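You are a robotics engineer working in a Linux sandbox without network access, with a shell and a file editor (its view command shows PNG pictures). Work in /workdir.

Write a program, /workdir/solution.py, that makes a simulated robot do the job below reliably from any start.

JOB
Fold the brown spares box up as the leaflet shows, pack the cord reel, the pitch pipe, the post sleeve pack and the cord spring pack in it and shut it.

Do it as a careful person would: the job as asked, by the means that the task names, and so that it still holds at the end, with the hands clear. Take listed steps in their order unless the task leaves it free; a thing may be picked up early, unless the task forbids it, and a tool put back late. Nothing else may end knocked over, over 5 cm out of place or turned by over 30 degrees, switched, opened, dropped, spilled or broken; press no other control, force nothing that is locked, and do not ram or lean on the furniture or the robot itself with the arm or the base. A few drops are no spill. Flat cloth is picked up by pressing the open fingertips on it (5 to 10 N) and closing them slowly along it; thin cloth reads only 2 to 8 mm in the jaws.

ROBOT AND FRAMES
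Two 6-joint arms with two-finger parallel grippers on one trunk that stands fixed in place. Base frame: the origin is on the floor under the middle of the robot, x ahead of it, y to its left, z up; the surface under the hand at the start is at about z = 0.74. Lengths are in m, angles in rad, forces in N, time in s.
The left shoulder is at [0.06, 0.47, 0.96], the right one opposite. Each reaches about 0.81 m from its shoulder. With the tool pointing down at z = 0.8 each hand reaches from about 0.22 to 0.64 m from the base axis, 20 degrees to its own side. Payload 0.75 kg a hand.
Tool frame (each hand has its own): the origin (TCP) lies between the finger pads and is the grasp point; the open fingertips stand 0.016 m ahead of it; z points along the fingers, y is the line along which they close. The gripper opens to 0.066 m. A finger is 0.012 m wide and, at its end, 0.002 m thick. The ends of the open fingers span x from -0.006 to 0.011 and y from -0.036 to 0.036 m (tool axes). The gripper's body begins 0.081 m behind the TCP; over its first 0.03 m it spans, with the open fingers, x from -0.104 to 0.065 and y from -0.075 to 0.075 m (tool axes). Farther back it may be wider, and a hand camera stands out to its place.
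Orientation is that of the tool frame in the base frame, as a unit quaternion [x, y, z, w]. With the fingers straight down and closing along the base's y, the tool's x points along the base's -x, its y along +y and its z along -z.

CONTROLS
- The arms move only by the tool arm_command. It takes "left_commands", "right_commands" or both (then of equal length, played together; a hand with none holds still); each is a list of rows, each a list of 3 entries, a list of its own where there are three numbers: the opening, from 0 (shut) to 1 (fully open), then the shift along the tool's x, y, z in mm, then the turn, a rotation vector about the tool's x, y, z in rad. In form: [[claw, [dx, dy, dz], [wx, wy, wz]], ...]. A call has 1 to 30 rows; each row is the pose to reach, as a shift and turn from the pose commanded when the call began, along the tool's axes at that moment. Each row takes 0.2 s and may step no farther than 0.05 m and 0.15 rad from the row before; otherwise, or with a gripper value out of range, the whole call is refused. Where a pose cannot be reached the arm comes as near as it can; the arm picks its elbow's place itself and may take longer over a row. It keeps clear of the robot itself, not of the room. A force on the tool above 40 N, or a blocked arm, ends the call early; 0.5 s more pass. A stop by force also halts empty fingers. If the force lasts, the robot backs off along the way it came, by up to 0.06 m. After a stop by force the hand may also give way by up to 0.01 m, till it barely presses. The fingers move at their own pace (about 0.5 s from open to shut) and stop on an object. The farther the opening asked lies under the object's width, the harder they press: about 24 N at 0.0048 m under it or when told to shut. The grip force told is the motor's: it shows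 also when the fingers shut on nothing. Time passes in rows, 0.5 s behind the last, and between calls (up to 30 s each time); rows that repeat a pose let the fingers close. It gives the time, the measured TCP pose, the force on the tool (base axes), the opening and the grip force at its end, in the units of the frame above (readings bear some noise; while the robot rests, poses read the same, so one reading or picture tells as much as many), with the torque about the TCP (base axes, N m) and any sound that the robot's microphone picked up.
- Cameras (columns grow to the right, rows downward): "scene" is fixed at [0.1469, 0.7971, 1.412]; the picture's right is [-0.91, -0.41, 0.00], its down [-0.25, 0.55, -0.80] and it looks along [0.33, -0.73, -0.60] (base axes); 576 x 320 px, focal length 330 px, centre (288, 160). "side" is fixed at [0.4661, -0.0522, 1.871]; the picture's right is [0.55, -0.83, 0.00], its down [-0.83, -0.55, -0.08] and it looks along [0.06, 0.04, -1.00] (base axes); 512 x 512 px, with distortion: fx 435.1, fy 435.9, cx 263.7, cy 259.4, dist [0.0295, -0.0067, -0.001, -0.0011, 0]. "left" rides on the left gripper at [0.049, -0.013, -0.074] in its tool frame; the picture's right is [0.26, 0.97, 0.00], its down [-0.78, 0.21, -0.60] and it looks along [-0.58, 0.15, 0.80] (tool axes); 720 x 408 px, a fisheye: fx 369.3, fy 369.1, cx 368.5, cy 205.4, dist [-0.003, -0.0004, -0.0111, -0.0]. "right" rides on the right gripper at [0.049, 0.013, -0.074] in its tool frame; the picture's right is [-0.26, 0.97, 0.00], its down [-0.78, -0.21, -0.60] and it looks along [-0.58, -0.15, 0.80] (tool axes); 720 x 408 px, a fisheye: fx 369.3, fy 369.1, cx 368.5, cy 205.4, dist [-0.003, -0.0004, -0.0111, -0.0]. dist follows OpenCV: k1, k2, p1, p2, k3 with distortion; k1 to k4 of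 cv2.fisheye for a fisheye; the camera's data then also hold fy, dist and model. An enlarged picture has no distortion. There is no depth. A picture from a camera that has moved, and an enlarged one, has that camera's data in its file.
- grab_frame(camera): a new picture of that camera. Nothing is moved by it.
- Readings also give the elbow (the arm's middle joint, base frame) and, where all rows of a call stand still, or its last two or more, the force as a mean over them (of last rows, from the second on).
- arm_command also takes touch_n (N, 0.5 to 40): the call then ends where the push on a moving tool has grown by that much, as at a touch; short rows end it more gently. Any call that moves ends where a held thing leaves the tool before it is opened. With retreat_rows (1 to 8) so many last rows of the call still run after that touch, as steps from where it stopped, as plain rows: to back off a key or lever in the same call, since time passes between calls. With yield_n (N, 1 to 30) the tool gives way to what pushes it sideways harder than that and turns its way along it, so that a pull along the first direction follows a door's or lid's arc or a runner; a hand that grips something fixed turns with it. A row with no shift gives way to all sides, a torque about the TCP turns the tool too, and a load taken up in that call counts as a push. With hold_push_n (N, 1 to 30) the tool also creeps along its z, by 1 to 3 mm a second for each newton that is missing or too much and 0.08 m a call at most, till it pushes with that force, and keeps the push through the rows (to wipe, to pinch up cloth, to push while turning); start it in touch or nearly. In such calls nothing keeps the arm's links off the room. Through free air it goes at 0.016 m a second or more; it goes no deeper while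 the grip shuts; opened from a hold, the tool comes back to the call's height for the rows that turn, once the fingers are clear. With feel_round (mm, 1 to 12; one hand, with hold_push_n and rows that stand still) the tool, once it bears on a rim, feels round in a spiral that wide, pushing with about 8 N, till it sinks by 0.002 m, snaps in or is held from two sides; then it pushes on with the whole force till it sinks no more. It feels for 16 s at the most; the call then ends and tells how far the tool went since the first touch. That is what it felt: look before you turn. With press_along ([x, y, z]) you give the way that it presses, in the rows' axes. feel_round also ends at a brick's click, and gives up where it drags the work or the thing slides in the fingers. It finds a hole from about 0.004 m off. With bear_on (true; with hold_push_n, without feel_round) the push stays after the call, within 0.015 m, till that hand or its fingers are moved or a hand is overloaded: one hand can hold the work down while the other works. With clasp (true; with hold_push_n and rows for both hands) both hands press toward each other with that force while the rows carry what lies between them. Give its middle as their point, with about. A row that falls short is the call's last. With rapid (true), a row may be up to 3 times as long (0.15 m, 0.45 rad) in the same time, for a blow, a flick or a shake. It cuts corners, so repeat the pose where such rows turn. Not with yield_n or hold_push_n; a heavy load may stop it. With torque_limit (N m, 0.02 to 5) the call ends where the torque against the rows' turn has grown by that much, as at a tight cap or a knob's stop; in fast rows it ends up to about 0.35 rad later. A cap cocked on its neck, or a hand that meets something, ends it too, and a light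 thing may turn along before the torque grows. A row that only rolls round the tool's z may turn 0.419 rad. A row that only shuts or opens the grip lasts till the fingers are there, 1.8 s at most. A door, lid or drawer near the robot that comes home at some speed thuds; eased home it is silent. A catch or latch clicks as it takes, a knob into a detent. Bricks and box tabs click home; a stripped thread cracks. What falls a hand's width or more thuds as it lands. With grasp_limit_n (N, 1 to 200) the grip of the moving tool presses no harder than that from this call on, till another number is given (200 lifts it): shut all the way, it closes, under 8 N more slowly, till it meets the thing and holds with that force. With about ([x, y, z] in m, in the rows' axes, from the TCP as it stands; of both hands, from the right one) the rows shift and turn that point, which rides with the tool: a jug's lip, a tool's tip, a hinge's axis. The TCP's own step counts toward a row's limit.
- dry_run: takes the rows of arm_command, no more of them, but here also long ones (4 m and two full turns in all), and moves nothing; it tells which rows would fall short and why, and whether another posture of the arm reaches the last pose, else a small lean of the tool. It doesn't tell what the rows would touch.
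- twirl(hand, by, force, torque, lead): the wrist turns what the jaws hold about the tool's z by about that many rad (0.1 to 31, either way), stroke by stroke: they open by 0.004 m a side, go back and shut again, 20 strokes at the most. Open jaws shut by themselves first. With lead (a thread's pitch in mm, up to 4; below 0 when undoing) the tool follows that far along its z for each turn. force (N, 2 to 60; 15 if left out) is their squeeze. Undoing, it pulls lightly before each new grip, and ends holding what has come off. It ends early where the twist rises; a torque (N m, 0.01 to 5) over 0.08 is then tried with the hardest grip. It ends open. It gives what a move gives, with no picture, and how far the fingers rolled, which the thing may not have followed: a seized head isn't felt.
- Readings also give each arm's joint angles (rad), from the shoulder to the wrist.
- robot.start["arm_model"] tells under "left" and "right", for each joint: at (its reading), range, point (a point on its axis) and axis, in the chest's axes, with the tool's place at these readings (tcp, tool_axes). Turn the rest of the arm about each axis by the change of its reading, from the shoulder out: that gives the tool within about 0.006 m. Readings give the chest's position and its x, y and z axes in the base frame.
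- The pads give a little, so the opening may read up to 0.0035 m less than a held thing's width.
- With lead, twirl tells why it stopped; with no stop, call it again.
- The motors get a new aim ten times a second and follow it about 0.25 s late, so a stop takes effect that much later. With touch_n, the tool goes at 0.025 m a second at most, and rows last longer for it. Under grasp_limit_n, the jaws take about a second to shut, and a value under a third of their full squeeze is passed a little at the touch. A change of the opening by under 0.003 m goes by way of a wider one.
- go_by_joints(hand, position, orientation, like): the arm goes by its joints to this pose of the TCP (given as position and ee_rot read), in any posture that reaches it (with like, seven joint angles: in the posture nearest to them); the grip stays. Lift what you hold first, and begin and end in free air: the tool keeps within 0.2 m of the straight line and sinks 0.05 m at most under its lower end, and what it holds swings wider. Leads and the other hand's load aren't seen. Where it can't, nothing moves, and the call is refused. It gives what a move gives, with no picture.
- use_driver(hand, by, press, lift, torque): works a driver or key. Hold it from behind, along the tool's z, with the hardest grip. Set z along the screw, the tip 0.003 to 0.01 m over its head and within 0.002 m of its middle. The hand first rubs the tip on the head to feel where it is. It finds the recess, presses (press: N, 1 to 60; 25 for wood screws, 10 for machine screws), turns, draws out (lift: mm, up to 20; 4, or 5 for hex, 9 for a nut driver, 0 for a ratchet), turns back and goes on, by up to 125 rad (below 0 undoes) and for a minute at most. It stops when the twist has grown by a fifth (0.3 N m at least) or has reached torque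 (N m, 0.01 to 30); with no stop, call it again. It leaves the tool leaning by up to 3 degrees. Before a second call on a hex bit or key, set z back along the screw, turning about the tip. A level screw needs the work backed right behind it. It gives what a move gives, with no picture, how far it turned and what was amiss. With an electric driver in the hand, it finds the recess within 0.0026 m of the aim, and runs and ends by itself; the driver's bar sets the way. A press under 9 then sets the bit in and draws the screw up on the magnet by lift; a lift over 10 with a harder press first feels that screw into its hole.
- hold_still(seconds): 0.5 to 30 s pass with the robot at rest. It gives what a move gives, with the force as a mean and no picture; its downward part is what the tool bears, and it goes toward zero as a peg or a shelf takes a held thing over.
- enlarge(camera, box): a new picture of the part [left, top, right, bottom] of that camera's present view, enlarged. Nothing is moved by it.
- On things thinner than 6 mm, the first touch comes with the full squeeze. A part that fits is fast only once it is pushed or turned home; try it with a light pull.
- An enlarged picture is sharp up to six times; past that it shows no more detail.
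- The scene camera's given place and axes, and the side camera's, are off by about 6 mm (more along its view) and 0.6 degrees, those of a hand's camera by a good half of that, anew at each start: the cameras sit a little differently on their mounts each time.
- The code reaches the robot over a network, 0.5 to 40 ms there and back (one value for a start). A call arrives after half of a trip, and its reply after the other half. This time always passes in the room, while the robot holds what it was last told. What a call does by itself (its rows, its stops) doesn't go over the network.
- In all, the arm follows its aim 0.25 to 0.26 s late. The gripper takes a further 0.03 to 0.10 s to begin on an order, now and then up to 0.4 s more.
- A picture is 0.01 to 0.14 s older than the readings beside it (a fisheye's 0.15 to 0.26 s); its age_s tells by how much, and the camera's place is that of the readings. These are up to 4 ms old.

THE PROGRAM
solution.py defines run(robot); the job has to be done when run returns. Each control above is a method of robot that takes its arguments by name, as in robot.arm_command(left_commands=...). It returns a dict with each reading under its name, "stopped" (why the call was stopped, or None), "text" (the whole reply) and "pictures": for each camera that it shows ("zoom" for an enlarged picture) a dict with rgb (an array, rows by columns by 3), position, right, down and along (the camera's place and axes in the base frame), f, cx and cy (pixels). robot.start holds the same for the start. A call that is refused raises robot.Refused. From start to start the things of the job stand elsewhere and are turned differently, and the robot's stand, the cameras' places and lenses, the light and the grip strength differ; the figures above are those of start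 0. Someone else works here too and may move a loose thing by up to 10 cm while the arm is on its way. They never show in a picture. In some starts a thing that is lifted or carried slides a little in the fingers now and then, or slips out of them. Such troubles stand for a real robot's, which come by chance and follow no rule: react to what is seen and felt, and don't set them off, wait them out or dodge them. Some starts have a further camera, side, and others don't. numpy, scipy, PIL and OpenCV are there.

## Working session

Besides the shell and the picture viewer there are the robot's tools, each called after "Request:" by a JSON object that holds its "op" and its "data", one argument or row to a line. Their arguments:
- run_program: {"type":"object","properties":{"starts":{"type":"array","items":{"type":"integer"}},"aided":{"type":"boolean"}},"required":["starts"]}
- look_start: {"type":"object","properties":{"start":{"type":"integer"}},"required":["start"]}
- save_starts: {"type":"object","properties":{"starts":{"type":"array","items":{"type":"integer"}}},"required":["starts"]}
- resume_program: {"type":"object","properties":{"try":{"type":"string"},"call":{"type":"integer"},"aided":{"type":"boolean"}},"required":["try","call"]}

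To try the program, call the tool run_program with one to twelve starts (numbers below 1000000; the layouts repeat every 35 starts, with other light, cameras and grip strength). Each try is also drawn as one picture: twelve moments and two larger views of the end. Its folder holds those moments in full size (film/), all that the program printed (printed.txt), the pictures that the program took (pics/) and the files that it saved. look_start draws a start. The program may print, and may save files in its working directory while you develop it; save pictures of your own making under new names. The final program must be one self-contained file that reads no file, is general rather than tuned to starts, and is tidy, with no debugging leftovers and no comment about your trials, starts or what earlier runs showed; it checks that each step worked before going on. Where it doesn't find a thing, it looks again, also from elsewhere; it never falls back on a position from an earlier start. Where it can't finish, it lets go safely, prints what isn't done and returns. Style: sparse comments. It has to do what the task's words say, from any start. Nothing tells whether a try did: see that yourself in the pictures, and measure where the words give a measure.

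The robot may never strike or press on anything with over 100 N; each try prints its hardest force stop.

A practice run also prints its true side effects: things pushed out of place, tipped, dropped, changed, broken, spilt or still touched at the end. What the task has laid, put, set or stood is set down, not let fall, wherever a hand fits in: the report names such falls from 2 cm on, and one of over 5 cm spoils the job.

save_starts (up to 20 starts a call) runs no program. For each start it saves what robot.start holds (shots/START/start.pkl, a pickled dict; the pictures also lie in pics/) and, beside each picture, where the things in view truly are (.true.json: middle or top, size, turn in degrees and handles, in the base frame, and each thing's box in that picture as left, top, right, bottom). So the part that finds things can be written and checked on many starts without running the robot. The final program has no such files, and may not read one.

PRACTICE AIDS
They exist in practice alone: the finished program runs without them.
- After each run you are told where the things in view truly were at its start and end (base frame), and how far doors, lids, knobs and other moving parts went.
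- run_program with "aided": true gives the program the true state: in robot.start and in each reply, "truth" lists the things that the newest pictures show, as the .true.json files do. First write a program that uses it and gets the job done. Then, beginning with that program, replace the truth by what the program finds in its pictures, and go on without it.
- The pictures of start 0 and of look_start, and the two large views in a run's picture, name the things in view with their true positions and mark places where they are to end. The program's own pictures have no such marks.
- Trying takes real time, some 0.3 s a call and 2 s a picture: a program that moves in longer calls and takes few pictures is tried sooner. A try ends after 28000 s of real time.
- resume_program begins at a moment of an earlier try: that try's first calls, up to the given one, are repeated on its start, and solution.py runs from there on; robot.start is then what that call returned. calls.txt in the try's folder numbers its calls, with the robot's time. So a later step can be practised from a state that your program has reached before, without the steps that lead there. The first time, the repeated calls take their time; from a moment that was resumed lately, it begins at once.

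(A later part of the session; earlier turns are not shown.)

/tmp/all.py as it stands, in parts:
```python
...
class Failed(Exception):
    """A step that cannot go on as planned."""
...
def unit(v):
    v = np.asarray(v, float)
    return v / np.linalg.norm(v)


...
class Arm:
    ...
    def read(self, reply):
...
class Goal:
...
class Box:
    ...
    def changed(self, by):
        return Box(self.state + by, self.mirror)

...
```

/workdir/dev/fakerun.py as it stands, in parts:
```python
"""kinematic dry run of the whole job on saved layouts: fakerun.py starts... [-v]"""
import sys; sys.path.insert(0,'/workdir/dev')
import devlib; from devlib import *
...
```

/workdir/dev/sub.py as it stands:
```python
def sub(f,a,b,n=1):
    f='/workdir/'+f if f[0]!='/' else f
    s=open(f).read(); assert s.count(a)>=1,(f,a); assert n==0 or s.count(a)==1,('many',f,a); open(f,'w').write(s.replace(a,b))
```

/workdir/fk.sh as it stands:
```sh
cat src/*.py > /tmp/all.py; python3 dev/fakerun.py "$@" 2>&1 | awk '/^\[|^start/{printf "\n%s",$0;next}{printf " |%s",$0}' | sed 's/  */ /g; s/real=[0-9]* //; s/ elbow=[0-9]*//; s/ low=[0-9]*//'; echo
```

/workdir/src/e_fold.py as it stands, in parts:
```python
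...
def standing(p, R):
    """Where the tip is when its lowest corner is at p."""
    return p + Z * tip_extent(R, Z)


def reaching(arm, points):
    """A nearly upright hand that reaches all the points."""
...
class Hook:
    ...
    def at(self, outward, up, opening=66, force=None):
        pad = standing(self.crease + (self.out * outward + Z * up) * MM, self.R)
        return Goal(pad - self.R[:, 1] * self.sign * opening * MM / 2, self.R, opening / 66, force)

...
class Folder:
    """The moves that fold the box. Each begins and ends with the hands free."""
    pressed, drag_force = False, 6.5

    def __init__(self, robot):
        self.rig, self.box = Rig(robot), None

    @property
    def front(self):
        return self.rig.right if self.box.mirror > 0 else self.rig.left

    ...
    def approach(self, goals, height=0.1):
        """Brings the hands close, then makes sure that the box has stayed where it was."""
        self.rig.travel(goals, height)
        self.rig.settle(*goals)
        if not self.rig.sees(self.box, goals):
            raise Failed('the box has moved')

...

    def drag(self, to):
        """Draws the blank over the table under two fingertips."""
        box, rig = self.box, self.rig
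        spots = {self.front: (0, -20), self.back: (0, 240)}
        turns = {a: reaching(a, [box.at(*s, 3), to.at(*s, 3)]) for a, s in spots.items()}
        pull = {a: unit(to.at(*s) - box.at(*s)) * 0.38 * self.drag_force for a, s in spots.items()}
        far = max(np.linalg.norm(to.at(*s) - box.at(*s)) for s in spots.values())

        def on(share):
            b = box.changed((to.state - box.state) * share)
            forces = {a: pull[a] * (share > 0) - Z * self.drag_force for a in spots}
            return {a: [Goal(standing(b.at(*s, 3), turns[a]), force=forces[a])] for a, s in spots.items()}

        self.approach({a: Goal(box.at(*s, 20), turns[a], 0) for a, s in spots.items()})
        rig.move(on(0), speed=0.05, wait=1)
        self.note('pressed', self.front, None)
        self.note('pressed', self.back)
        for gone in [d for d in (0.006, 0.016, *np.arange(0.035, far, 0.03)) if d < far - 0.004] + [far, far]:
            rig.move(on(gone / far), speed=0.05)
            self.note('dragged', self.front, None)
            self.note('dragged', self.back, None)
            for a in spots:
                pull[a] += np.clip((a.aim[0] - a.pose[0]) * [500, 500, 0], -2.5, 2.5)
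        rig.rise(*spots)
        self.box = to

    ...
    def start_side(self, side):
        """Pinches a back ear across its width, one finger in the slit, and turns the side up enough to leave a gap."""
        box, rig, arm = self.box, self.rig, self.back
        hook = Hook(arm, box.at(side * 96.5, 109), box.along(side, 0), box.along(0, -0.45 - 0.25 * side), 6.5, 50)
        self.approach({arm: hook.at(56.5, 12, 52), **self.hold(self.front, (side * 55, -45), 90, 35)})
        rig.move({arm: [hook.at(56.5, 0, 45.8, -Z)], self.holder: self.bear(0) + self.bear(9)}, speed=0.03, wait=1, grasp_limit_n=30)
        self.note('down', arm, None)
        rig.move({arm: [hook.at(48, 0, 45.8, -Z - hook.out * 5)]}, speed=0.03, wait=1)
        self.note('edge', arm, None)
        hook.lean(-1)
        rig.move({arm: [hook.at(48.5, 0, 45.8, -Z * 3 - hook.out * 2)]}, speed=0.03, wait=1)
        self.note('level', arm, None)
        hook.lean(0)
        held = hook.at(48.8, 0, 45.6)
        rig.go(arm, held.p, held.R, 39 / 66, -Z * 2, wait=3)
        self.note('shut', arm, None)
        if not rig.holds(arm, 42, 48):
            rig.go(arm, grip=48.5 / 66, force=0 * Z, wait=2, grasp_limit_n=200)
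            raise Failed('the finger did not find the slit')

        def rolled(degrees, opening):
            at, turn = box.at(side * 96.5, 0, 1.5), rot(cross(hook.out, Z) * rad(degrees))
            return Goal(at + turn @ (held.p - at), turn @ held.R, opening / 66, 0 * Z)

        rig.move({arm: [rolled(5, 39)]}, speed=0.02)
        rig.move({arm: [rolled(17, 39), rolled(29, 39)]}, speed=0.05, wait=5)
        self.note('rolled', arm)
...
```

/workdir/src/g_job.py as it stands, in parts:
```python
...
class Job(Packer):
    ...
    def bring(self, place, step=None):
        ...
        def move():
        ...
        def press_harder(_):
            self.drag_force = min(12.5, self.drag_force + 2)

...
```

```bash
cd /workdir; cat > dev/slits.py <<'E'
import sys,re
for d in sys.argv[1:]:
    L=open(d+'/log.txt').read().split('\n')
    for i,l in enumerate(L):
        if '] down:' in l:
            out=[]
            for m in L[i:i+4]:
                g=re.search(r'\] (\w+): p \[(\S+) \S+ (\S+)\] err \[(\S+) (\S+) (\S+)\] F \[(\S+) \S+ (\S+)\] w (\S+) N (\S+)',m)
                if g:
                    s=1 if float(g[2])>0 else -1
                    out.append(f'{g[1][0]} in{-s*float(g[4]):5.1f} z{float(g[6]):5.1f} Fz{float(g[8]):3.0f}'); w=g[9]
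            print(d[5:],'FN'[s<0],' | '.join(out),w,'MISS' if float(w)<42 else '')
E
python3 dev/slits.py runs/09[0-6]_start*/ runs/08[5-9]_start*/ 2>&1 | sed 's/_start/ /' | sort -k3,3 -s
```

```text
092 12/ F d in  0.6 z  3.7 Fz  3 | u in  0.7 z  4.5 Fz -3 | d in  0.1 z  6.1 Fz  7 | u in -0.5 z  6.9 Fz  1 20.8 MISS
092 12/ F d in  0.1 z  6.1 Fz  7 | u in -0.5 z  6.9 Fz  1 | d in -0.5 z  7.7 Fz  8 | u in -1.0 z  7.3 Fz  1 20.5 MISS
092 12/ F d in -0.5 z  7.7 Fz  8 | u in -1.0 z  7.3 Fz  1 | d in -1.1 z  7.7 Fz  8 | u in -1.6 z  7.5 Fz  0 20.5 MISS
092 12/ F d in -1.1 z  7.7 Fz  8 | u in -1.6 z  7.5 Fz  0 | d in -1.5 z  7.4 Fz  9 | u in -2.2 z  7.6 Fz  2 20.2 MISS
092 12/ F d in -1.5 z  7.4 Fz  9 | u in -2.2 z  7.6 Fz  2 | d in -2.0 z  7.3 Fz  8 | u in -2.1 z  7.8 Fz -2 20.2 MISS
092 12/ F d in -2.0 z  7.3 Fz  8 | u in -2.1 z  7.8 Fz -2 | d in -1.5 z  7.8 Fz  8 | u in -2.1 z  8.3 Fz -1 19.8 MISS
092 12/ F d in -1.5 z  7.8 Fz  8 | u in -2.1 z  8.3 Fz -1 | d in -1.5 z  8.4 Fz  8 | u in -2.1 z  8.8 Fz  1 19.8 MISS
092 12/ F d in -1.5 z  8.4 Fz  8 | u in -2.1 z  8.8 Fz  1 | r in -1.8 z  8.5 Fz 16 | o in  0.7 z -0.9 Fz  1 26.6 MISS
095 51/ F d in  0.2 z -0.9 Fz  4 | e in  3.2 z -0.6 Fz -3 | l in  3.3 z  0.0 Fz  0 | s in  2.9 z -0.9 Fz  7 44.4 
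095 52/ F d in  0.1 z -1.3 Fz  4 | e in  3.3 z -0.9 Fz -3 | l in  3.6 z -0.8 Fz -1 | s in  1.5 z -1.4 Fz  7 44.4 
095 55/ F d in  2.8 z -0.3 Fz  6 | e in  2.0 z -0.1 Fz -4 | l in  2.4 z  0.5 Fz  0 | s in  2.9 z -0.1 Fz  6 44.2 
095 56/ F d in -0.1 z -1.3 Fz  6 | e in  2.5 z -1.0 Fz -3 | l in  2.8 z -0.0 Fz -0 | s in  2.2 z -0.8 Fz  8 44.2 
095 57/ F d in -0.8 z  0.5 Fz  7 | e in  1.4 z  0.2 Fz -3 | l in  1.7 z  0.6 Fz -0 | s in  1.8 z  0.1 Fz  8 44.3 
095 58/ F d in  1.7 z -0.3 Fz  5 | e in  2.5 z  0.1 Fz -2 | l in  2.9 z  0.4 Fz  0 | s in  2.4 z -0.1 Fz  9 44.2 
095 60/ F d in  2.6 z -1.5 Fz  4 | e in  4.5 z -1.2 Fz -4 | l in  5.3 z -1.0 Fz -0 | s in  3.1 z -1.5 Fz  8 44.2 
095 61/ F d in -0.1 z -1.0 Fz  4 | e in  2.3 z -0.5 Fz -2 | l in  3.0 z -0.5 Fz -0 | s in  1.0 z -1.0 Fz  8 44.4 
095 62/ F d in -0.7 z -1.7 Fz  3 | e in  1.8 z -1.7 Fz -4 | l in  2.5 z -0.8 Fz -2 | s in  2.7 z -1.2 Fz  8 44.3 
095 63/ F d in  2.0 z -1.2 Fz  5 | e in  4.0 z -0.8 Fz -4 | l in  4.1 z -0.6 Fz -0 | s in  4.3 z -1.5 Fz  7 44.7 
095 64/ F d in  2.0 z -0.7 Fz  4 | e in  4.8 z -2.0 Fz -4 | l in  5.3 z -1.4 Fz  0 | s in  4.7 z -1.8 Fz  7 44.8 
095 65/ F d in  2.0 z  0.5 Fz  7 | e in  1.8 z  0.8 Fz -4 | l in  2.1 z  0.9 Fz  1 | s in  2.6 z  0.3 Fz  7 44.2 
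096 57/ F d in  1.6 z -1.2 Fz  3 | e in  3.1 z -1.1 Fz -4 | l in  3.3 z -0.7 Fz -0 | s in  2.7 z -1.0 Fz  6 44.3 
096 63/ F d in -1.1 z -1.1 Fz  4 | e in  1.6 z -0.5 Fz -4 | l in  1.9 z  0.1 Fz -0 | s in  2.4 z -0.5 Fz  8 44.7 
088 1/ F d in  0.2 z -0.6 Fz  4 | e in  3.0 z -0.5 Fz -5 | l in  3.3 z  0.2 Fz  0 | s in  1.8 z -0.2 Fz  8 44.4 
088 11/ F d in  0.3 z  0.9 Fz  5 | e in  3.3 z  1.3 Fz -3 | l in  4.1 z  1.7 Fz  0 | s in  3.3 z  0.9 Fz  7 44.4 
088 12/ F d in  1.9 z -1.4 Fz  4 | e in  3.0 z -1.2 Fz -3 | l in  2.7 z -0.8 Fz -0 | s in  2.8 z -1.3 Fz  7 44.5 
088 13/ F d in  1.6 z -2.0 Fz  4 | e in  3.5 z -1.9 Fz -5 | l in  3.5 z -1.4 Fz -1 | s in  3.7 z -1.4 Fz  6 44.5 
088 14/ F d in  1.0 z -1.2 Fz  7 | e in  3.1 z -1.3 Fz -2 | l in  3.1 z -0.8 Fz  1 | s in  1.2 z -1.1 Fz 10 44.5 
088 15/ F d in  0.9 z  0.6 Fz  3 | e in  3.7 z  1.0 Fz -4 | l in  4.3 z  1.5 Fz -1 | s in  3.5 z  0.3 Fz  8 44.2 
088 2/ F d in  0.2 z -1.0 Fz  2 | e in  2.8 z -1.8 Fz -4 | l in  3.4 z -1.2 Fz -1 | s in  3.8 z -1.8 Fz  6 44.3 
088 24/ F d in  1.3 z -0.0 Fz  4 | e in  1.1 z  0.3 Fz -4 | l in  2.3 z  0.9 Fz -0 | s in  2.8 z  0.4 Fz  7 44.2 
088 3/ F d in  2.4 z -1.0 Fz  6 | e in  2.0 z -0.8 Fz -4 | l in  2.6 z -0.4 Fz  1 | s in  2.7 z -0.4 Fz  6 44.3 
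088 4/ F d in  0.1 z -0.6 Fz  5 | e in  2.8 z -0.1 Fz -4 | l in  3.1 z  0.2 Fz -1 | s in  2.7 z -0.5 Fz  8 44.2 
088 8/ F d in  1.5 z  0.6 Fz  6 | e in  1.8 z  0.6 Fz -3 | l in  2.3 z  1.0 Fz -0 | s in  2.5 z -0.0 Fz  8 44.4 
088 9/ F d in -4.6 z  3.7 Fz  3 | e in  2.6 z -3.0 Fz -5 | l in  2.8 z -1.9 Fz  0 | s in  0.2 z -2.1 Fz  4 44.5 
095 51/ N d in  0.3 z -1.8 Fz  8 | e in  1.2 z -1.7 Fz  8 | l in  1.6 z -1.4 Fz  8 | s in  1.5 z -1.8 Fz  1 44.4 
095 52/ N d in -0.2 z -0.8 Fz  3 | e in  3.4 z -0.7 Fz  4 | l in  4.3 z -0.4 Fz  5 | s in  4.4 z -0.6 Fz -5 44.7 
095 55/ N d in -1.0 z -0.0 Fz 12 | e in  1.5 z  0.0 Fz  5 | l in  1.7 z  0.3 Fz  8 | s in  0.7 z -0.0 Fz -5 44.2 
095 56/ N d in -1.5 z -0.3 Fz  8 | e in  2.9 z  0.1 Fz  3 | l in  3.2 z  0.0 Fz  5 | s in  3.0 z -0.3 Fz -4 44.5 
095 57/ N d in -0.4 z -1.7 Fz  3 | e in  8.6 z  1.3 Fz  2 | l in  7.3 z  1.0 Fz  6 | s in  2.7 z  0.6 Fz -2 39.0 MISS
095 57/ N d in  0.9 z -1.0 Fz  2 | e in  3.7 z -0.1 Fz  2 | l in  3.6 z -1.6 Fz  4 | s in  2.5 z -1.6 Fz -7 44.4 
095 58/ N d in -0.3 z  0.3 Fz 14 | e in  0.8 z  0.4 Fz  7 | l in  1.1 z  1.2 Fz  9 | s in  1.7 z  0.8 Fz -3 44.2 
095 60/ N d in -0.9 z -2.6 Fz  3 | e in  4.3 z -0.6 Fz  3 | l in  4.4 z -0.1 Fz  7 | s in  3.2 z -0.8 Fz -3 44.2 
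095 61/ N d in -0.3 z -1.2 Fz  9 | e in  4.8 z -0.5 Fz  2 | l in  5.1 z -0.4 Fz  3 | s in  2.9 z -0.4 Fz -4 44.4 
095 62/ N d in  1.1 z  0.9 Fz  3 | e in  4.2 z  1.6 Fz  3 | l in  4.3 z  0.0 Fz  5 | s in  4.0 z -0.5 Fz -5 44.3 
095 63/ N d in -0.6 z  0.4 Fz 10 | e in  2.2 z  0.6 Fz  3 | l in  2.2 z  0.6 Fz  7 | s in  2.8 z  0.3 Fz -4 44.7 
095 63/ N d in  1.4 z  0.4 Fz 13 | e in  1.6 z  0.8 Fz  6 | l in  2.0 z  1.1 Fz  7 | s in  2.4 z  1.2 Fz -4 44.7 
095 64/ N d in  0.8 z -1.4 Fz  8 | e in  3.6 z  0.1 Fz  3 | l in  3.8 z -0.8 Fz  3 | s in  2.8 z -0.9 Fz -6 44.4 
095 65/ N d in  0.2 z -0.5 Fz 11 | e in  0.7 z -0.5 Fz  7 | l in  0.9 z  0.3 Fz  8 | s in  1.0 z -0.2 Fz  1 44.4 
096 57/ N d in -1.3 z -2.5 Fz  2 | e in  6.5 z  1.8 Fz  3 | l in  5.7 z  1.0 Fz  5 | s in  0.5 z  0.3 Fz -3 39.3 MISS
096 57/ N d in  0.3 z -1.9 Fz  3 | e in  7.7 z  2.0 Fz  1 | l in  5.4 z  0.9 Fz  5 | s in  2.3 z  0.4 Fz -3 39.4 MISS
096 57/ N d in -0.9 z -2.0 Fz  3 | e in  8.8 z  3.6 Fz  3 | l in  4.5 z  1.0 Fz  4 | s in  0.9 z  0.4 Fz -2 39.4 MISS
096 57/ N d in  1.5 z -0.6 Fz  3 | e in  9.0 z  2.9 Fz  3 | l in  6.1 z  1.0 Fz  5 | s in  3.0 z  0.3 Fz -4 38.8 MISS
096 57/ N d in -1.7 z -1.5 Fz  2 | e in  7.9 z  2.5 Fz  2 | l in  5.8 z  1.0 Fz  5 | s in  2.6 z  0.6 Fz  0 38.6 MISS
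096 63/ N d in  0.6 z  0.4 Fz 10 | e in  1.5 z  0.5 Fz  7 | l in  2.1 z  0.6 Fz  7 | s in  2.5 z  0.6 Fz -0 44.7 
088 1/ N d in  0.4 z -0.4 Fz  8 | e in  4.4 z  2.3 Fz  3 | l in  4.3 z  0.0 Fz  3 | s in  3.4 z -0.1 Fz -5 44.4 
088 11/ N d in  1.3 z  0.8 Fz  9 | e in  1.3 z  1.2 Fz  5 | l in  2.0 z  1.2 Fz  8 | s in  2.6 z  1.1 Fz -4 44.4 
088 12/ N d in  0.7 z -1.6 Fz  4 | e in  1.8 z -0.7 Fz  2 | l in  2.3 z  1.3 Fz 10 | s in  3.2 z  0.8 Fz -1 44.5 
088 13/ N d in -0.8 z -2.1 Fz  3 | e in  4.4 z -1.0 Fz  2 | l in  4.4 z -0.4 Fz  6 | s in  2.7 z -1.0 Fz -6 44.6 
088 14/ N d in -0.4 z -2.4 Fz  3 | e in  3.4 z -1.7 Fz  3 | l in  3.5 z  0.1 Fz  7 | s in  3.7 z -0.4 Fz -6 44.5 
088 15/ N d in  0.4 z  0.8 Fz  8 | e in  2.6 z  0.9 Fz  5 | l in  3.1 z  1.2 Fz  6 | s in  3.3 z  0.9 Fz -2 44.5 
088 2/ N d in -0.8 z -1.9 Fz  3 | e in  2.4 z -1.0 Fz  3 | l in  2.5 z -1.7 Fz  6 | s in  2.6 z -1.5 Fz -6 44.3 
088 24/ N d in  0.2 z  2.2 Fz 15 | e in -0.5 z  2.1 Fz  8 | l in  0.3 z  2.1 Fz  8 | s in  0.9 z  2.1 Fz -2 44.3 
088 3/ N d in -1.3 z -0.4 Fz 12 | e in  4.3 z  0.5 Fz  3 | l in  4.2 z  0.0 Fz  4 | s in -0.7 z  0.5 Fz -7 44.3 
088 4/ N d in  0.6 z  1.6 Fz  9 | e in -0.2 z  1.8 Fz  5 | l in  0.3 z  2.0 Fz  9 | s in  1.1 z  1.6 Fz -3 44.4 
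088 8/ N d in  0.4 z -1.5 Fz  6 | e in  2.2 z -1.2 Fz  2 | l in  2.3 z -1.0 Fz  6 | s in  2.7 z -0.8 Fz -5 44.4 
088 9/ N d in  0.1 z -0.7 Fz  8 | e in  8.1 z  2.7 Fz  3 | l in  6.8 z  2.7 Fz  5 | s in  3.6 z  2.5 Fz -1 38.4 MISS
088 9/ N d in  1.2 z -0.5 Fz 10 | e in  4.7 z  0.4 Fz  3 | l in  3.9 z -0.5 Fz  4 | s in  2.5 z -0.3 Fz -8 44.6 
```

```bash
cd /workdir; sed -n '/^\[129\]/,/^\[184\]/p' runs/096_start63/log.txt | cut -c1-150; sed -n '/^\[184\]/,/\[202\]/p' runs/096_start63/log.txt | cut -c1-150; python3 - <<'E'
import re,glob
for d in sorted(glob.glob('/workdir/runs/095_start*')):
    L=open(d+'/log.txt').read().split('\n'); last=None; out=[]
    for i,l in enumerate(L):
        g=re.search(r'fit \[(\S+) (\S+) (\S+)\]',l)
        if 'moving the box' in l: mv=True; D=[]
        if 'dragged' in l: D.append(re.search(r'p \[(\S+) (\S+) ',l).groups())
        if g:
            p=[float(x) for x in g.groups()]
            if last and 'mv' in dir() and mv and D: out.append(f"want({float(D[-2][0]):.0f},{float(D[-2][1])+20:.0f}) got({p[0]-last[0]:.0f},{p[1]-last[1]:.0f})")
            last=p; mv=False
    print(d[-2:],' '.join(out))
E
```

```text
[129] t=157 real=273 moving the box into reach
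    [137] near: misfit 0.000 shift [-0.7 0.1 0.0] 114
    [138] pressed: p [-2.0 -23.0 3.0] err [-1.7 -3.3 -0.9] F [-1.0 -1.0 23.0] w 0.0 N 16 
    [138] pressed: p [-5.0 244.0 3.0] err [-5.2 3.9 -1.2] F [-4.0 5.0 28.0] w 0.0 N 16 
    [139] dragged: p [-7.0 -23.0 4.0] err [-1.4 -4.4 -0.5] F [14.0 6.0 8.0] w 0.0 N 16 
    [139] dragged: p [-5.0 244.0 3.0] err [-6.0 3.1 -1.2] F [-9.0 -1.0 30.0] w 0.0 N 15 
    [140] dragged: p [-19.0 -20.0 4.0] err [-2.9 -2.8 -0.4] F [11.0 4.0 7.0] w 0.0 N 16 
    [140] dragged: p [-3.0 244.0 3.0] err [-5.1 2.2 -0.8] F [-12.0 1.0 23.0] w 0.0 N 16 
    [141] dragged: p [-23.0 -18.0 4.0] err [-0.8 -1.9 -0.5] F [12.0 5.0 8.0] w 0.0 N 16 
    [141] dragged: p [-0.0 245.0 3.0] err [-2.6 2.1 -1.1] F [-16.0 5.0 22.0] w 0.0 N 16 
    [142] dragged: p [-24.0 -16.0 4.0] err [-2.3 -0.2 -0.5] F [10.0 3.0 7.0] w 0.0 N 16 
    [142] dragged: p [3.0 246.0 3.0] err [0.6 2.6 -0.8] F [-13.0 4.0 20.0] w 0.0 N 15 
  [147] t=176 fit [430.3 29.0 178.2] err [-2.7 -3.0 -0.6]  n=635/647 mis=0.001
[147] t=176 real=308 moving the box into reach
    [155] near: misfit 0.000 shift [-0.8 -0.1 -0.0] 115
    [156] pressed: p [-3.0 -24.0 3.0] err [-3.1 -4.1 -1.1] F [-0.0 0.0 27.0] w 0.0 N 16 
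    [156] pressed: p [-4.0 243.0 3.0] err [-3.8 3.2 -1.0] F [-2.0 2.0 28.0] w 0.0 N 16 
    [157] dragged: p [-8.0 -24.0 4.0] err [-1.6 -4.7 -0.4] F [12.0 6.0 9.0] w 0.0 N 16 
    [157] dragged: p [-5.0 244.0 4.0] err [-3.8 3.1 -0.5] F [12.0 -6.0 12.0] w 0.0 N 16 
    [158] dragged: p [-17.0 -22.0 4.0] err [-0.8 -3.5 -0.2] F [14.0 4.0 10.0] w 0.0 N 16 
    [158] dragged: p [-8.0 244.0 4.0] err [-3.6 3.1 -0.4] F [10.0 -4.0 8.0] w 0.0 N 15 
    [159] dragged: p [-21.0 -20.0 4.0] err [-0.7 -1.8 -0.4] F [13.0 4.0 9.0] w 0.0 N 16 
    [159] dragged: p [-8.0 244.0 4.0] err [-2.4 2.9 -0.5] F [7.0 0.0 10.0] w 0.0 N 16 
    [160] dragged: p [-23.0 -18.0 4.0] err [-2.9 0.5 -0.4] F [12.0 3.0 9.0] w 0.0 N 16 
    [160] dragged: p [-8.0 244.0 4.0] err [-2.4 2.9 -0.4] F [4.0 2.0 11.0] w 0.0 N 16 
  [165] t=195 fit [425.0 28.6 178.7] err [-3.0 -2.4 -0.5]  n=633/641 mis=0.001
  [184] cal n=1977 med=0.23 [0.425 0.029 3.12] err [-2.8 -2.2 -0.5]
      left [-19.0 7.0 -5.0 25.0 -8.0 -6.0 0.0 0.0 3.0 1.0 -2.0 1.0 -2.0 -4.0 2.0 -0.0]
      right [-14.0 4.0 -1.0 17.0 25.0 -78.0 0.0 -1.0 5.0 3.0 5.0 1.0 -6.0 -2.0 2.0 -4.0]
      scene [-8.0 -7.0 -5.0 7.0 14.0 -21.0]
[184] t=217 real=383 moving the box into reach
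[184] t=217 real=383 moving the box into reach
    [192] near: misfit 0.000 shift [-0.3 -0.3 -0.0] 123
    [193] pressed: p [-5.0 -27.0 2.0] err [-5.4 -7.2 -2.4] F [-6.0 -7.0 20.0] w 0.0 N 15 
    [193] pressed: p [-5.0 244.0 2.0] err [-4.6 3.7 -1.6] F [-3.0 4.0 25.0] w 0.0 N 16 
    [194] dragged: p [-8.0 -25.0 2.0] err [-2.6 -7.1 -1.7] F [11.0 3.0 9.0] w 0.0 N 16 
    [194] dragged: p [-7.0 245.0 3.0] err [-3.3 3.3 -1.2] F [8.0 -6.0 9.0] w 0.0 N 15 
    [195] dragged: p [-17.0 -18.0 3.0] err [-2.4 -3.2 -1.5] F [11.0 3.0 10.0] w 0.0 N 16 
    [195] dragged: p [-10.0 248.0 3.0] err [-0.9 2.3 -0.8] F [10.0 -5.0 7.0] w 0.0 N 16 
    [196] dragged: p [-29.0 -11.0 3.0] err [-2.8 -0.1 -1.4] F [11.0 6.0 7.0] w 0.0 N 16 
    [196] dragged: p [-16.0 250.0 3.0] err [-0.3 1.0 -1.0] F [10.0 -5.0 6.0] w 0.0 N 16 
    [197] dragged: p [-29.0 -11.0 3.0] err [-3.0 0.1 -1.5] F [8.0 3.0 7.0] w 0.0 N 15 
    [197] dragged: p [-16.0 250.0 3.0] err [-0.7 1.2 -1.0] F [8.0 -4.0 6.0] w 0.0 N 16 
  [202] t=239 fit [415.1 22.7 178.5] err [-1.9 -2.3 -0.6]  n=634/640 mis=0.001
51 
52 want(-11,13) got(7,-5) want(-18,7) got(-1,-3) want(-17,-21) got(-10,17)
55 want(-23,9) got(-12,-7) want(12,-20) got(16,16)
56 want(6,-15) got(13,10) want(-16,-16) got(-9,13) want(-14,26) got(-6,-23)
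57 want(-5,5) got(-2,-4) want(-22,14) got(-9,-5) want(15,-17) got(13,13) want(-15,17) got(-9,-18)
58 want(14,-1) got(17,2)
60 want(-19,24) got(-12,-20) want(-12,10) got(-10,-11) want(15,-18) got(18,18)
61 want(5,27) got(11,-18) want(-11,13) got(-2,-6) want(-14,-21) got(-3,18)
62 want(-12,36) got(-5,-30) want(-8,-20) got(1,15)
63 want(-39,19) got(-5,-4) want(-36,9) got(-4,-3) want(-30,3) got(-7,-2) want(-24,2) got(-1,0) want(-23,1) got(-6,-2) want(-26,7) got(-9,-4) want(2,-16) got(9,14)
64 want(-14,4) got(-9,-3) want(17,-19) got(16,13)
65 want(9,-6) got(12,5)
```

```bash
cd /workdir; cat > /tmp/e3.py <<'E'
import sys; sys.path.insert(0,'/workdir/dev')
from sub import sub
g='/workdir/src/g_job.py'; e='/workdir/src/e_fold.py'
s=open(e).read()
a=s.index("    def drag(self, to):"); b=s.index("        self.approach({a: Goal(box.at(*s, 20)")
s=s[:a]+'''    def drag(self, to):
        """Draws the blank over the table under two fingertips. The one with less way to go presses less, or it would pin the card."""
        box, rig = self.box, self.rig
        spots = {self.front: (0, -20), self.back: (0, 240)}
        turns = {a: reaching(a, [box.at(*s, 3), to.at(*s, 3)]) for a, s in spots.items()}
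        ways = {a: to.at(*s) - box.at(*s) for a, s in spots.items()}
        far = max(map(np.linalg.norm, ways.values()))
        press = {a: 1.5 + self.drag_force * np.linalg.norm(way) / far for a, way in ways.items()}
        pull = {a: unit(way) * 0.38 * press[a] for a, way in ways.items()}

        def on(share):
            b = box.changed((to.state - box.state) * share)
            return {a: [Goal(standing(b.at(*s, 3), turns[a]), force=pull[a] * (share > 0) - Z * press[a])] for a, s in spots.items()}

'''+s[b:]
open(e,'w').write(s)
sub(e,"pressed, drag_force = False, 6.5","pressed, drag_force, edge_force = False, 7, 1")
sub(g,"min(12.5, self.drag_force + 2)","min(11, self.drag_force + 2)")
sub(e,"""        rig.move({arm: [hook.at(56.5, 0, 45.8, -Z)], self.holder""","""        down = self.edge_force + 1.5 * (side < 0)
        rig.move({arm: [hook.at(56.5, 0, 45.8, -Z * down)], self.holder""")
sub(e,"[hook.at(48, 0, 45.8, -Z - hook.out * 5)]","[hook.at(48, 0, 45.8, -Z * down - hook.out * (4.5 + down / 2))]")
sub(e,"[hook.at(48.5, 0, 45.8, -Z * 3 - hook.out * 2)]","[hook.at(48.5, 0, 45.8, -Z * max(3, down) - hook.out * 2)]")
sub(e,"""            raise Failed('the finger did not find the slit')""","""            self.edge_force += 1.2
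            raise Failed('the finger did not find the slit')""")
E
python3 /tmp/e3.py; ./fk.sh 0 | tail -1
```

```text
[395] t=839 END
```

Request:
{"op": "run_program", "data": {
  "starts": [63,57,52,58],
  "aided": true
}}

```text
start 63: the program ran to its end; ended at 290 s after 241 calls; force stops 0; side effects: none; picture: runs/097_start63/film.png
truly, at the start (base frame, m): brown spares box middle [0.46, 0.054, 0.741], turned 149.0 degrees; cord reel middle [0.31, 0.288, 0.751], turned 38.0 degrees; brown spares box inside top [0.459, 0.053, 0.743], turned 149.0 degrees; pitch pipe middle [0.656, 0.354, 0.749], turned -20.0 degrees; post sleeve pack middle [0.551, -0.419, 0.75], turned 26.0 degrees; cord spring pack middle [0.411, -0.316, 0.749], turned -93.0 degrees; brown spares box lid middle [0.348, -0.134, 0.741], turned to 0.0 degrees (shut 90.0, open 0.0); brown spares box left lid wing middle [0.442, -0.194, 0.741], turned to 0.0 degrees (shut 90.0, open 0.0); brown spares box lid flap middle [0.295, -0.223, 0.741], turned to 0.0 degrees (shut 90.0, open 0.0); brown spares box right front ear middle [0.412, 0.213, 0.741], turned to -0.0 degrees (shut 90.0, open 0.0); brown spares box back wall middle [0.402, -0.042, 0.741], turned to -0.0 degrees (shut 90.0, open 0.0); brown spares box right side middle [0.355, 0.116, 0.741], turned to 0.0 degrees (shut 90.0, open 0.0); brown spares box left back ear middle [0.508, -0.104, 0.741], turned to 0.0 degrees (shut 90.0, open 0.0); brown spares box right lid wing middle [0.25, -0.08, 0.741], turned to 0.0 degrees (shut 90.0, open 0.0); brown spares box front wall middle [0.517, 0.151, 0.741], turned to -0.0 degrees (shut 90.0, open 0.0); brown spares box wall top middle [0.532, 0.175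, 0.741], turned to -0.0 degrees (shut 90.0, open 0.0)
truly, at the end (base frame, m): brown spares box middle [0.425, 0.042, 0.742], turned -177.0 degrees; cord reel middle [0.31, 0.288, 0.751], turned 38.0 degrees; brown spares box inside top [0.425, 0.04, 0.743], turned -177.0 degrees; pitch pipe middle [0.579, 0.374, 0.749], turned -21.0 degrees; post sleeve pack middle [0.551, -0.419, 0.75], turned 26.0 degrees; cord spring pack middle [0.447, -0.411, 0.749], turned -108.0 degrees; brown spares box wall top middle [0.419, 0.183, 0.742], turned to -0.0 degrees (shut 90.0, open 0.0); brown spares box inner wall middle [0.418, 0.211, 0.742], turned to -0.0 degrees (shut 90.0, open 0.0); brown spares box front wall middle [0.42, 0.154, 0.742], turned to 0.1 degrees (shut 90.0, open 0.0); brown spares box lid middle [0.435, -0.177, 0.741], turned to 0.0 degrees (shut 90.0, open 0.0); brown spares box back wall middle [0.43, -0.071, 0.742], turned to -0.0 degrees (shut 90.0, open 0.0); brown spares box right front ear middle [0.299, 0.149, 0.746], turned to 0.1 degrees (shut 90.0, open 0.0); brown spares box right back ear middle [0.309, -0.075, 0.747], turned to 0.5 degrees (shut 90.0, open 0.0); brown spares box left front ear middle [0.542, 0.159, 0.746], turned to 0.1 degrees (shut 90.0, open 0.0); brown spares box right lid wing middle [0.323, -0.186, 0.742], turned to 0.3 degrees (shut 90.0, open 0.0); brown spares box left back ear middle [0.551, -0.065, 0.746], turned to 1.0 degrees (shut 90.0, open 0.0)
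truly, parts that move: brown spares box lid turns from 90 (shut) to 0 (open) degrees: 0 at the start, -0.1 to 0 on the way, 0 at the end; brown spares box left lid wing turns from 90 (shut) to 0 (open) degrees: 0 at the start, 0 to 0.2 on the way, 0.2 at the end; brown spares box lid flap turns from 90 (shut) to 0 (open) degrees: 0 at the start, 0 to 0.3 on the way, 0.3 at the end; brown spares box right front ear turns from 90 (shut) to 0 (open) degrees: -0 at the start, -0 to 0.1 on the way, 0.1 at the end; brown spares box back wall turns from 90 (shut) to 0 (open) degrees: -0 at the start, -0 to 0.1 on the way, -0 at the end; brown spares box right side turns from 90 (shut) to 0 (open) degrees: 0 at the start, 0 to 28.6 on the way, 10.9 at the end; brown spares box left back ear turns from 90 (shut) to 0 (open) degrees: 0 at the start, -0.4 to 1.3 on the way, 1 at the end; brown spares box right lid wing turns from 90 (shut) to 0 (open) degrees: 0 at the start, 0 to 0.3 on the way, 0.3 at the end
halted

start 57: the program ran to its end; ended at 272 s after 224 calls; force stops 0; side effects: none; picture: runs/097_start57/film.png
truly, at the start (base frame, m): brown spares box middle [0.433, 0.062, 0.741], turned -165.0 degrees; cord reel middle [0.448, 0.36, 0.751], turned 74.0 degrees; brown spares box inside top [0.433, 0.061, 0.743], turned -165.0 degrees; pitch pipe middle [0.582, 0.325, 0.749], turned -13.0 degrees; post sleeve pack middle [0.27, -0.233, 0.75], turned 52.0 degrees; cord spring pack middle [0.418, -0.346, 0.749], turned 79.0 degrees; brown spares box inner wall middle [0.388, 0.226, 0.741], turned to -0.0 degrees (shut 90.0, open 0.0); brown spares box wall top middle [0.395, 0.198, 0.741], turned to -0.0 degrees (shut 90.0, open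 0.0); brown spares box left front ear middle [0.521, 0.203, 0.741], turned to -0.0 degrees (shut 90.0, open 0.0); brown spares box front wall middle [0.403, 0.17, 0.741], turned to -0.0 degrees (shut 90.0, open 0.0); brown spares box right back ear middle [0.345, -0.078, 0.741], turned to 0.0 degrees (shut 90.0, open 0.0); brown spares box right front ear middle [0.285, 0.138, 0.741], turned to -0.0 degrees (shut 90.0, open 0.0); brown spares box left side middle [0.551, 0.095, 0.741], turned to 0.0 degrees (shut 90.0, open 0.0); brown spares box right lid wing middle [0.384, -0.182, 0.741], turned to 0.0 degrees (shut 90.0, open 0.0); brown spares box right side middle [0.315, 0.03, 0.741], turned to 0.0 degrees (shut 90.0, open 0.0); brown spares box back wall middle [0.463, -0.046, 0.741], turned to -0.0 degrees (shut 90.0, open 0.0)
truly, at the end (base frame, m): brown spares box middle [0.423, 0.025, 0.741], turned -179.0 degrees; cord reel middle [0.379, 0.361, 0.751], turned 72.0 degrees; brown spares box inside top [0.423, 0.023, 0.743], turned -179.0 degrees; pitch pipe middle [0.582, 0.325, 0.749], turned -13.0 degrees; post sleeve pack middle [0.29, -0.464, 0.75], turned 10.0 degrees; cord spring pack middle [0.459, -0.392, 0.749], turned 70.0 degrees; brown spares box back wall middle [0.424, -0.088, 0.741], turned to 0.0 degrees (shut 90.0, open 0.0); brown spares box lid middle [0.426, -0.195, 0.741], turned to -0.0 degrees (shut 90.0, open 0.0); brown spares box wall top middle [0.421, 0.166, 0.742], turned to 0.0 degrees (shut 90.0, open 0.0); brown spares box inner wall middle [0.42, 0.194, 0.742], turned to 0.0 degrees (shut 90.0, open 0.0); brown spares box front wall middle [0.421, 0.137, 0.742], turned to 0.1 degrees (shut 90.0, open 0.0); brown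 spares box left back ear middle [0.546, -0.085, 0.747], turned to 1.1 degrees (shut 90.0, open 0.0); brown spares box left lid wing middle [0.537, -0.196, 0.742], turned to 0.1 degrees (shut 90.0, open 0.0); brown spares box right back ear middle [0.303, -0.089, 0.746], turned to 1.3 degrees (shut 90.0, open 0.0); brown spares box right lid wing middle [0.314, -0.199, 0.742], turned to 0.2 degrees (shut 90.0, open 0.0); brown spares box right front ear middle [0.299, 0.136, 0.746], turned to 0.1 degrees (shut 90.0, open 0.0)
truly, parts that move: brown spares box inner wall turns from 90 (shut) to 0 (open) degrees: -0 at the start, -0 to -0 on the way, 0 at the end; brown spares box wall top turns from 90 (shut) to 0 (open) degrees: -0 at the start, -0 to -0 on the way, 0 at the end; brown spares box left front ear turns from 90 (shut) to 0 (open) degrees: -0 at the start, -0 to 0.1 on the way, 0.1 at the end; brown spares box front wall turns from 90 (shut) to 0 (open) degrees: -0 at the start, -0 to 0.1 on the way, 0.1 at the end; brown spares box right back ear turns from 90 (shut) to 0 (open) degrees: 0 at the start, 0 to 3.1 on the way, 1.3 at the end; brown spares box right front ear turns from 90 (shut) to 0 (open) degrees: -0 at the start, -0 to 0.1 on the way, 0.1 at the end; brown spares box left side turns from 90 (shut) to 0 (open) degrees: 0 at the start, -0.1 to 29.1 on the way, 10.3 at the end; brown spares box right lid wing turns from 90 (shut) to 0 (open) degrees: 0 at the start, 0 to 0.2 on the way, 0.2 at the end
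halted

start 52: the program ran to its end; ended at 289 s after 230 calls; force stops 0; side effects: none; picture: runs/097_start52/film.png
truly, at the start (base frame, m): brown spares box middle [0.443, 0.084, 0.741], turned 149.0 degrees; cord reel middle [0.413, 0.396, 0.751], turned -1.0 degrees; brown spares box inside top [0.442, 0.083, 0.743], turned 149.0 degrees; pitch pipe middle [0.687, 0.318, 0.749], turned 71.0 degrees; post sleeve pack middle [0.339, -0.353, 0.75], turned 126.0 degrees; cord spring pack middle [0.557, -0.303, 0.749], turned -153.0 degrees; brown spares box right side middle [0.338, 0.148, 0.741], turned to 0.0 degrees (shut 90.0, open 0.0); brown spares box lid middle [0.328, -0.103, 0.741], turned to 0.0 degrees (shut 90.0, open 0.0); brown spares box right lid wing middle [0.231, -0.047, 0.741], turned to 0.0 degrees (shut 90.0, open 0.0); brown spares box lid flap middle [0.275, -0.19, 0.741], turned to 0.0 degrees (shut 90.0, open 0.0); brown spares box right front ear middle [0.397, 0.244, 0.741], turned to -0.0 degrees (shut 90.0, open 0.0); brown spares box right back ear middle [0.28, 0.053, 0.741], turned to 0.0 degrees (shut 90.0, open 0.0); brown spares box back wall middle [0.384, -0.012, 0.741], turned to -0.0 degrees (shut 90.0, open 0.0); brown spares box left lid wing middle [0.422, -0.164, 0.741], turned to 0.0 degrees (shut 90.0, open 0.0); brown spares box front wall middle [0.501, 0.18, 0.741], turned to -0.0 degrees (shut 90.0, open 0.0); brown spares box wall top middle [0.516, 0.205, 0.741], turned to -0.0 degrees (shut 90.0, open 0.0)
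truly, at the end (base frame, m): brown spares box middle [0.425, 0.04, 0.742], turned -177.0 degrees; cord reel middle [0.381, 0.414, 0.751], turned 1.0 degrees; brown spares box inside top [0.425, 0.039, 0.743], turned -177.0 degrees; pitch pipe middle [0.578, 0.354, 0.749], turned 72.0 degrees; post sleeve pack middle [0.334, -0.468, 0.75], turned 103.0 degrees; cord spring pack middle [0.557, -0.303, 0.749], turned -153.0 degrees; brown spares box wall top middle [0.417, 0.181, 0.742], turned to 0.0 degrees (shut 90.0, open 0.0); brown spares box inner wall middle [0.416, 0.21, 0.742], turned to 0.0 degrees (shut 90.0, open 0.0); brown spares box front wall middle [0.419, 0.153, 0.742], turned to 0.1 degrees (shut 90.0, open 0.0); brown spares box lid middle [0.437, -0.178, 0.741], turned to 0.0 degrees (shut 90.0, open 0.0); brown spares box back wall middle [0.431, -0.072, 0.742], turned to -0.0 degrees (shut 90.0, open 0.0); brown spares box left front ear middle [0.54, 0.159, 0.746], turned to 0.1 degrees (shut 90.0, open 0.0); brown spares box right front ear middle [0.297, 0.146, 0.746], turned to 0.1 degrees (shut 90.0, open 0.0); brown spares box right back ear middle [0.31, -0.078, 0.746], turned to 0.3 degrees (shut 90.0, open 0.0); brown spares box right lid wing middle [0.325, -0.188, 0.742], turned to 0.4 degrees (shut 90.0, open 0.0); brown spares box left back ear middle [0.552, -0.065, 0.746], turned to 0.7 degrees (shut 90.0, open 0.0)
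truly, parts that move: brown spares box right side turns from 90 (shut) to 0 (open) degrees: 0 at the start, 0 to 29 on the way, 10.6 at the end; brown spares box lid turns from 90 (shut) to 0 (open) degrees: 0 at the start, -0.1 to 0 on the way, 0 at the end; brown spares box right lid wing turns from 90 (shut) to 0 (open) degrees: 0 at the start, 0 to 0.4 on the way, 0.4 at the end; brown spares box lid flap turns from 90 (shut) to 0 (open) degrees: 0 at the start, 0 to 0.3 on the way, 0.3 at the end; brown spares box right front ear turns from 90 (shut) to 0 (open) degrees: -0 at the start, -0 to 0.1 on the way, 0.1 at the end; brown spares box right back ear turns from 90 (shut) to 0 (open) degrees: 0 at the start, -0.6 to 1.9 on the way, 0.3 at the end; brown spares box back wall turns from 90 (shut) to 0 (open) degrees: -0 at the start, -0 to -0 on the way, -0 at the end; brown spares box left lid wing turns from 90 (shut) to 0 (open) degrees: 0 at the start, 0 to 0.3 on the way, 0.3 at the end
halted

start 58: the program ran to its end; ended at 189 s after 148 calls; force stops 0; side effects: none; picture: runs/097_start58/film.png
truly, at the start (base frame, m): brown spares box middle [0.346, 0.095, 0.741], turned 172.0 degrees; cord reel middle [0.303, 0.354, 0.751], turned -55.0 degrees; brown spares box inside top [0.346, 0.093, 0.743], turned 172.0 degrees; pitch pipe middle [0.603, 0.495, 0.749], turned -144.0 degrees; post sleeve pack middle [0.4, -0.366, 0.75], turned 43.0 degrees; cord spring pack middle [0.557, -0.304, 0.749], turned -65.0 degrees; brown spares box back wall middle [0.33, -0.016, 0.741], turned to -0.0 degrees (shut 90.0, open 0.0); brown spares box lid middle [0.314, -0.122, 0.741], turned to 0.0 degrees (shut 90.0, open 0.0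); brown spares box left lid wing middle [0.424, -0.142, 0.741], turned to 0.0 degrees (shut 90.0, open 0.0); brown spares box left back ear middle [0.45, -0.033, 0.741], turned to 0.0 degrees (shut 90.0, open 0.0); brown spares box right lid wing middle [0.203, -0.109, 0.741], turned to 0.0 degrees (shut 90.0, open 0.0); brown spares box right back ear middle [0.209, 0.002, 0.741], turned to 0.0 degrees (shut 90.0, open 0.0); brown spares box lid flap middle [0.299, -0.223, 0.741], turned to 0.0 degrees (shut 90.0, open 0.0); brown spares box left side middle [0.467, 0.077, 0.741], turned to 0.0 degrees (shut 90.0, open 0.0); brown spares box inner wall middle [0.371, 0.263, 0.741], turned to -0.0 degrees (shut 90.0, open 0.0); brown spares box wall top middle [0.367, 0.235, 0.741], turned to -0.0 degrees (shut 90.0, open 0.0)
truly, at the end (base frame, m): brown spares box middle [0.422, 0.037, 0.742], turned -178.0 degrees; cord reel middle [0.303, 0.354, 0.751], turned -55.0 degrees; brown spares box inside top [0.422, 0.035, 0.743], turned -178.0 degrees; pitch pipe middle [0.603, 0.495, 0.749], turned -144.0 degrees; post sleeve pack middle [0.456, -0.393, 0.75], turned 38.0 degrees; cord spring pack middle [0.557, -0.304, 0.749], turned -65.0 degrees; brown spares box wall top middle [0.417, 0.178, 0.742], turned to -0.0 degrees (shut 90.0, open 0.0); brown spares box inner wall middle [0.416, 0.206, 0.742], turned to -0.0 degrees (shut 90.0, open 0.0); brown spares box front wall middle [0.418, 0.149, 0.742], turned to 0.2 degrees (shut 90.0, open 0.0); brown spares box lid middle [0.431, -0.182, 0.741], turned to 0.0 degrees (shut 90.0, open 0.0); brown spares box back wall middle [0.427, -0.075, 0.741], turned to -0.0 degrees (shut 90.0, open 0.0); brown spares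 box left front ear middle [0.54, 0.154, 0.746], turned to 0.1 degrees (shut 90.0, open 0.0); brown spares box right front ear middle [0.297, 0.145, 0.746], turned to 0.1 degrees (shut 90.0, open 0.0); brown spares box right back ear middle [0.305, -0.079, 0.747], turned to 1.2 degrees (shut 90.0, open 0.0); brown spares box right lid wing middle [0.319, -0.19, 0.742], turned to 0.3 degrees (shut 90.0, open 0.0); brown spares box left back ear middle [0.548, -0.07, 0.747], turned to 1.0 degrees (shut 90.0, open 0.0)
truly, parts that move: brown spares box back wall turns from 90 (shut) to 0 (open) degrees: -0 at the start, -0.3 to -0 on the way, -0 at the end; brown spares box lid turns from 90 (shut) to 0 (open) degrees: 0 at the start, 0 to 0 on the way, 0 at the end; brown spares box left lid wing turns from 90 (shut) to 0 (open) degrees: 0 at the start, 0 to 0.2 on the way, 0.2 at the end; brown spares box left back ear turns from 90 (shut) to 0 (open) degrees: 0 at the start, -1.8 to 2.2 on the way, 1 at the end; brown spares box right lid wing turns from 90 (shut) to 0 (open) degrees: 0 at the start, 0 to 0.3 on the way, 0.3 at the end; brown spares box right back ear turns from 90 (shut) to 0 (open) degrees: 0 at the start, -1.2 to 1.7 on the way, 1.2 at the end; brown spares box lid flap turns from 90 (shut) to 0 (open) degrees: 0 at the start, 0 to 0.2 on the way, 0.2 at the end; brown spares box left side turns from 90 (shut) to 0 (open) degrees: 0 at the start, 0 to 29.1 on the way, 10.4 at the end
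halted
```

```bash
cd /workdir; python3 dev/slits.py runs/097_start*/ | sed 's/_start/ /'; cat > dev/drags.py <<'E'
import re,sys
for d in sys.argv[1:]:
    L=open(d+'/log.txt').read().split('\n'); last=None; out=[]; mv=False; D=[]
    for l in L:
        g=re.search(r'fit \[(\S+) (\S+) (\S+)\]',l)
        if 'moving the box' in l: mv=True; D=[]
        if 'dragged' in l: D.append(re.search(r'p \[(\S+) (\S+) ',l).groups())
        if g:
            p=[float(x) for x in g.groups()]
            if last and mv and D: out.append(f"f({float(D[-2][0]):.0f},{float(D[-2][1])+20:.0f})b({float(D[-1][0]):.0f},{float(D[-1][1])-240:.0f})>({p[0]-last[0]:.0f},{p[1]-last[1]:.0f},{p[2]-last[2]:.0f})")
            elif mv and D: out.append('first')
            last=p; mv=False
    print(d[5:],' '.join(out))
E
python3 dev/drags.py runs/097_start* runs/095_start{52,57,58,63}
```

```text
097 52/ F d in  1.1 z -0.5 Fz  6 | e in  2.0 z -0.3 Fz -4 | l in  2.0 z -0.0 Fz -0 | s in  1.8 z -0.5 Fz  7 44.2 
097 52/ N d in  0.9 z -1.2 Fz  9 | e in  3.3 z -0.8 Fz  3 | l in  3.5 z -0.3 Fz  5 | s in  3.8 z -0.6 Fz -4 44.7 
097 57/ F d in  1.3 z -1.1 Fz  4 | e in  4.1 z -1.1 Fz -4 | l in  4.6 z -1.2 Fz -1 | s in  4.1 z -1.3 Fz  5 44.4 
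097 57/ N d in -1.7 z -3.5 Fz  3 | e in  2.8 z -1.2 Fz  3 | l in  2.8 z -2.2 Fz  3 | s in  1.9 z -2.0 Fz -6 44.3 
097 58/ F d in  2.0 z -1.1 Fz  5 | e in  1.9 z -0.9 Fz -4 | l in  3.1 z -0.3 Fz -2 | s in  3.0 z -0.9 Fz  6 44.2 
097 58/ N d in  0.6 z -0.5 Fz 12 | e in  0.6 z -0.4 Fz  6 | l in  1.2 z  0.2 Fz  8 | s in  2.1 z -0.4 Fz -3 44.4 
097 63/ F d in  2.3 z -0.2 Fz  4 | e in  3.0 z  0.2 Fz -3 | l in  3.5 z  0.3 Fz  0 | s in  3.5 z -0.3 Fz 10 44.7 
097 63/ N d in  0.3 z  0.8 Fz 12 | e in  3.2 z  1.1 Fz  4 | l in  3.5 z  1.3 Fz  5 | s in  4.0 z  1.1 Fz -4 44.7 
097_start52 first f(-23,16)b(39,8)>(-2,-6,8) f(-23,5)b(3,7)>(-7,-3,2) f(-22,8)b(-13,12)>(-13,-8,0) f(7,-21)b(24,-17)>(13,17,3)
097_start57 first f(-8,16)b(-31,18)>(-8,-13,-3) f(16,-17)b(20,-16)>(16,13,1)
097_start58 first f(10,-5)b(21,-4)>(12,3,2)
097_start63 first f(-38,18)b(48,4)>(-4,-5,10) f(-34,5)b(8,3)>(-9,-3,3) f(-26,0)b(2,-1)>(-6,0,2) f(-29,7)b(-13,9)>(-15,-7,2) f(5,-21)b(26,-20)>(11,17,3)
095_start52 first f(-11,13)b(61,0)>(7,-5,7) f(-18,7)b(23,3)>(-1,-3,5) f(-17,-21)b(4,-19)>(-10,17,3)
095_start57 first f(-5,5)b(-27,3)>(-2,-4,-2) f(-22,14)b(-29,8)>(-9,-5,-2) f(15,-17)b(16,-16)>(13,13,0) f(-15,17)b(-29,17)>(-9,-18,-2)
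095_start58 first f(14,-1)b(30,-1)>(17,2,3)
095_start63 first f(-39,19)b(38,7)>(-5,-4,8) f(-36,9)b(7,7)>(-4,-3,3) f(-30,3)b(-4,3)>(-7,-2,1) f(-24,2)b(2,0)>(-1,0,1) f(-23,1)b(-3,1)>(-6,-2,1) f(-26,7)b(-11,7)>(-9,-4,1) f(2,-16)b(28,-16)>(9,14,4)
```

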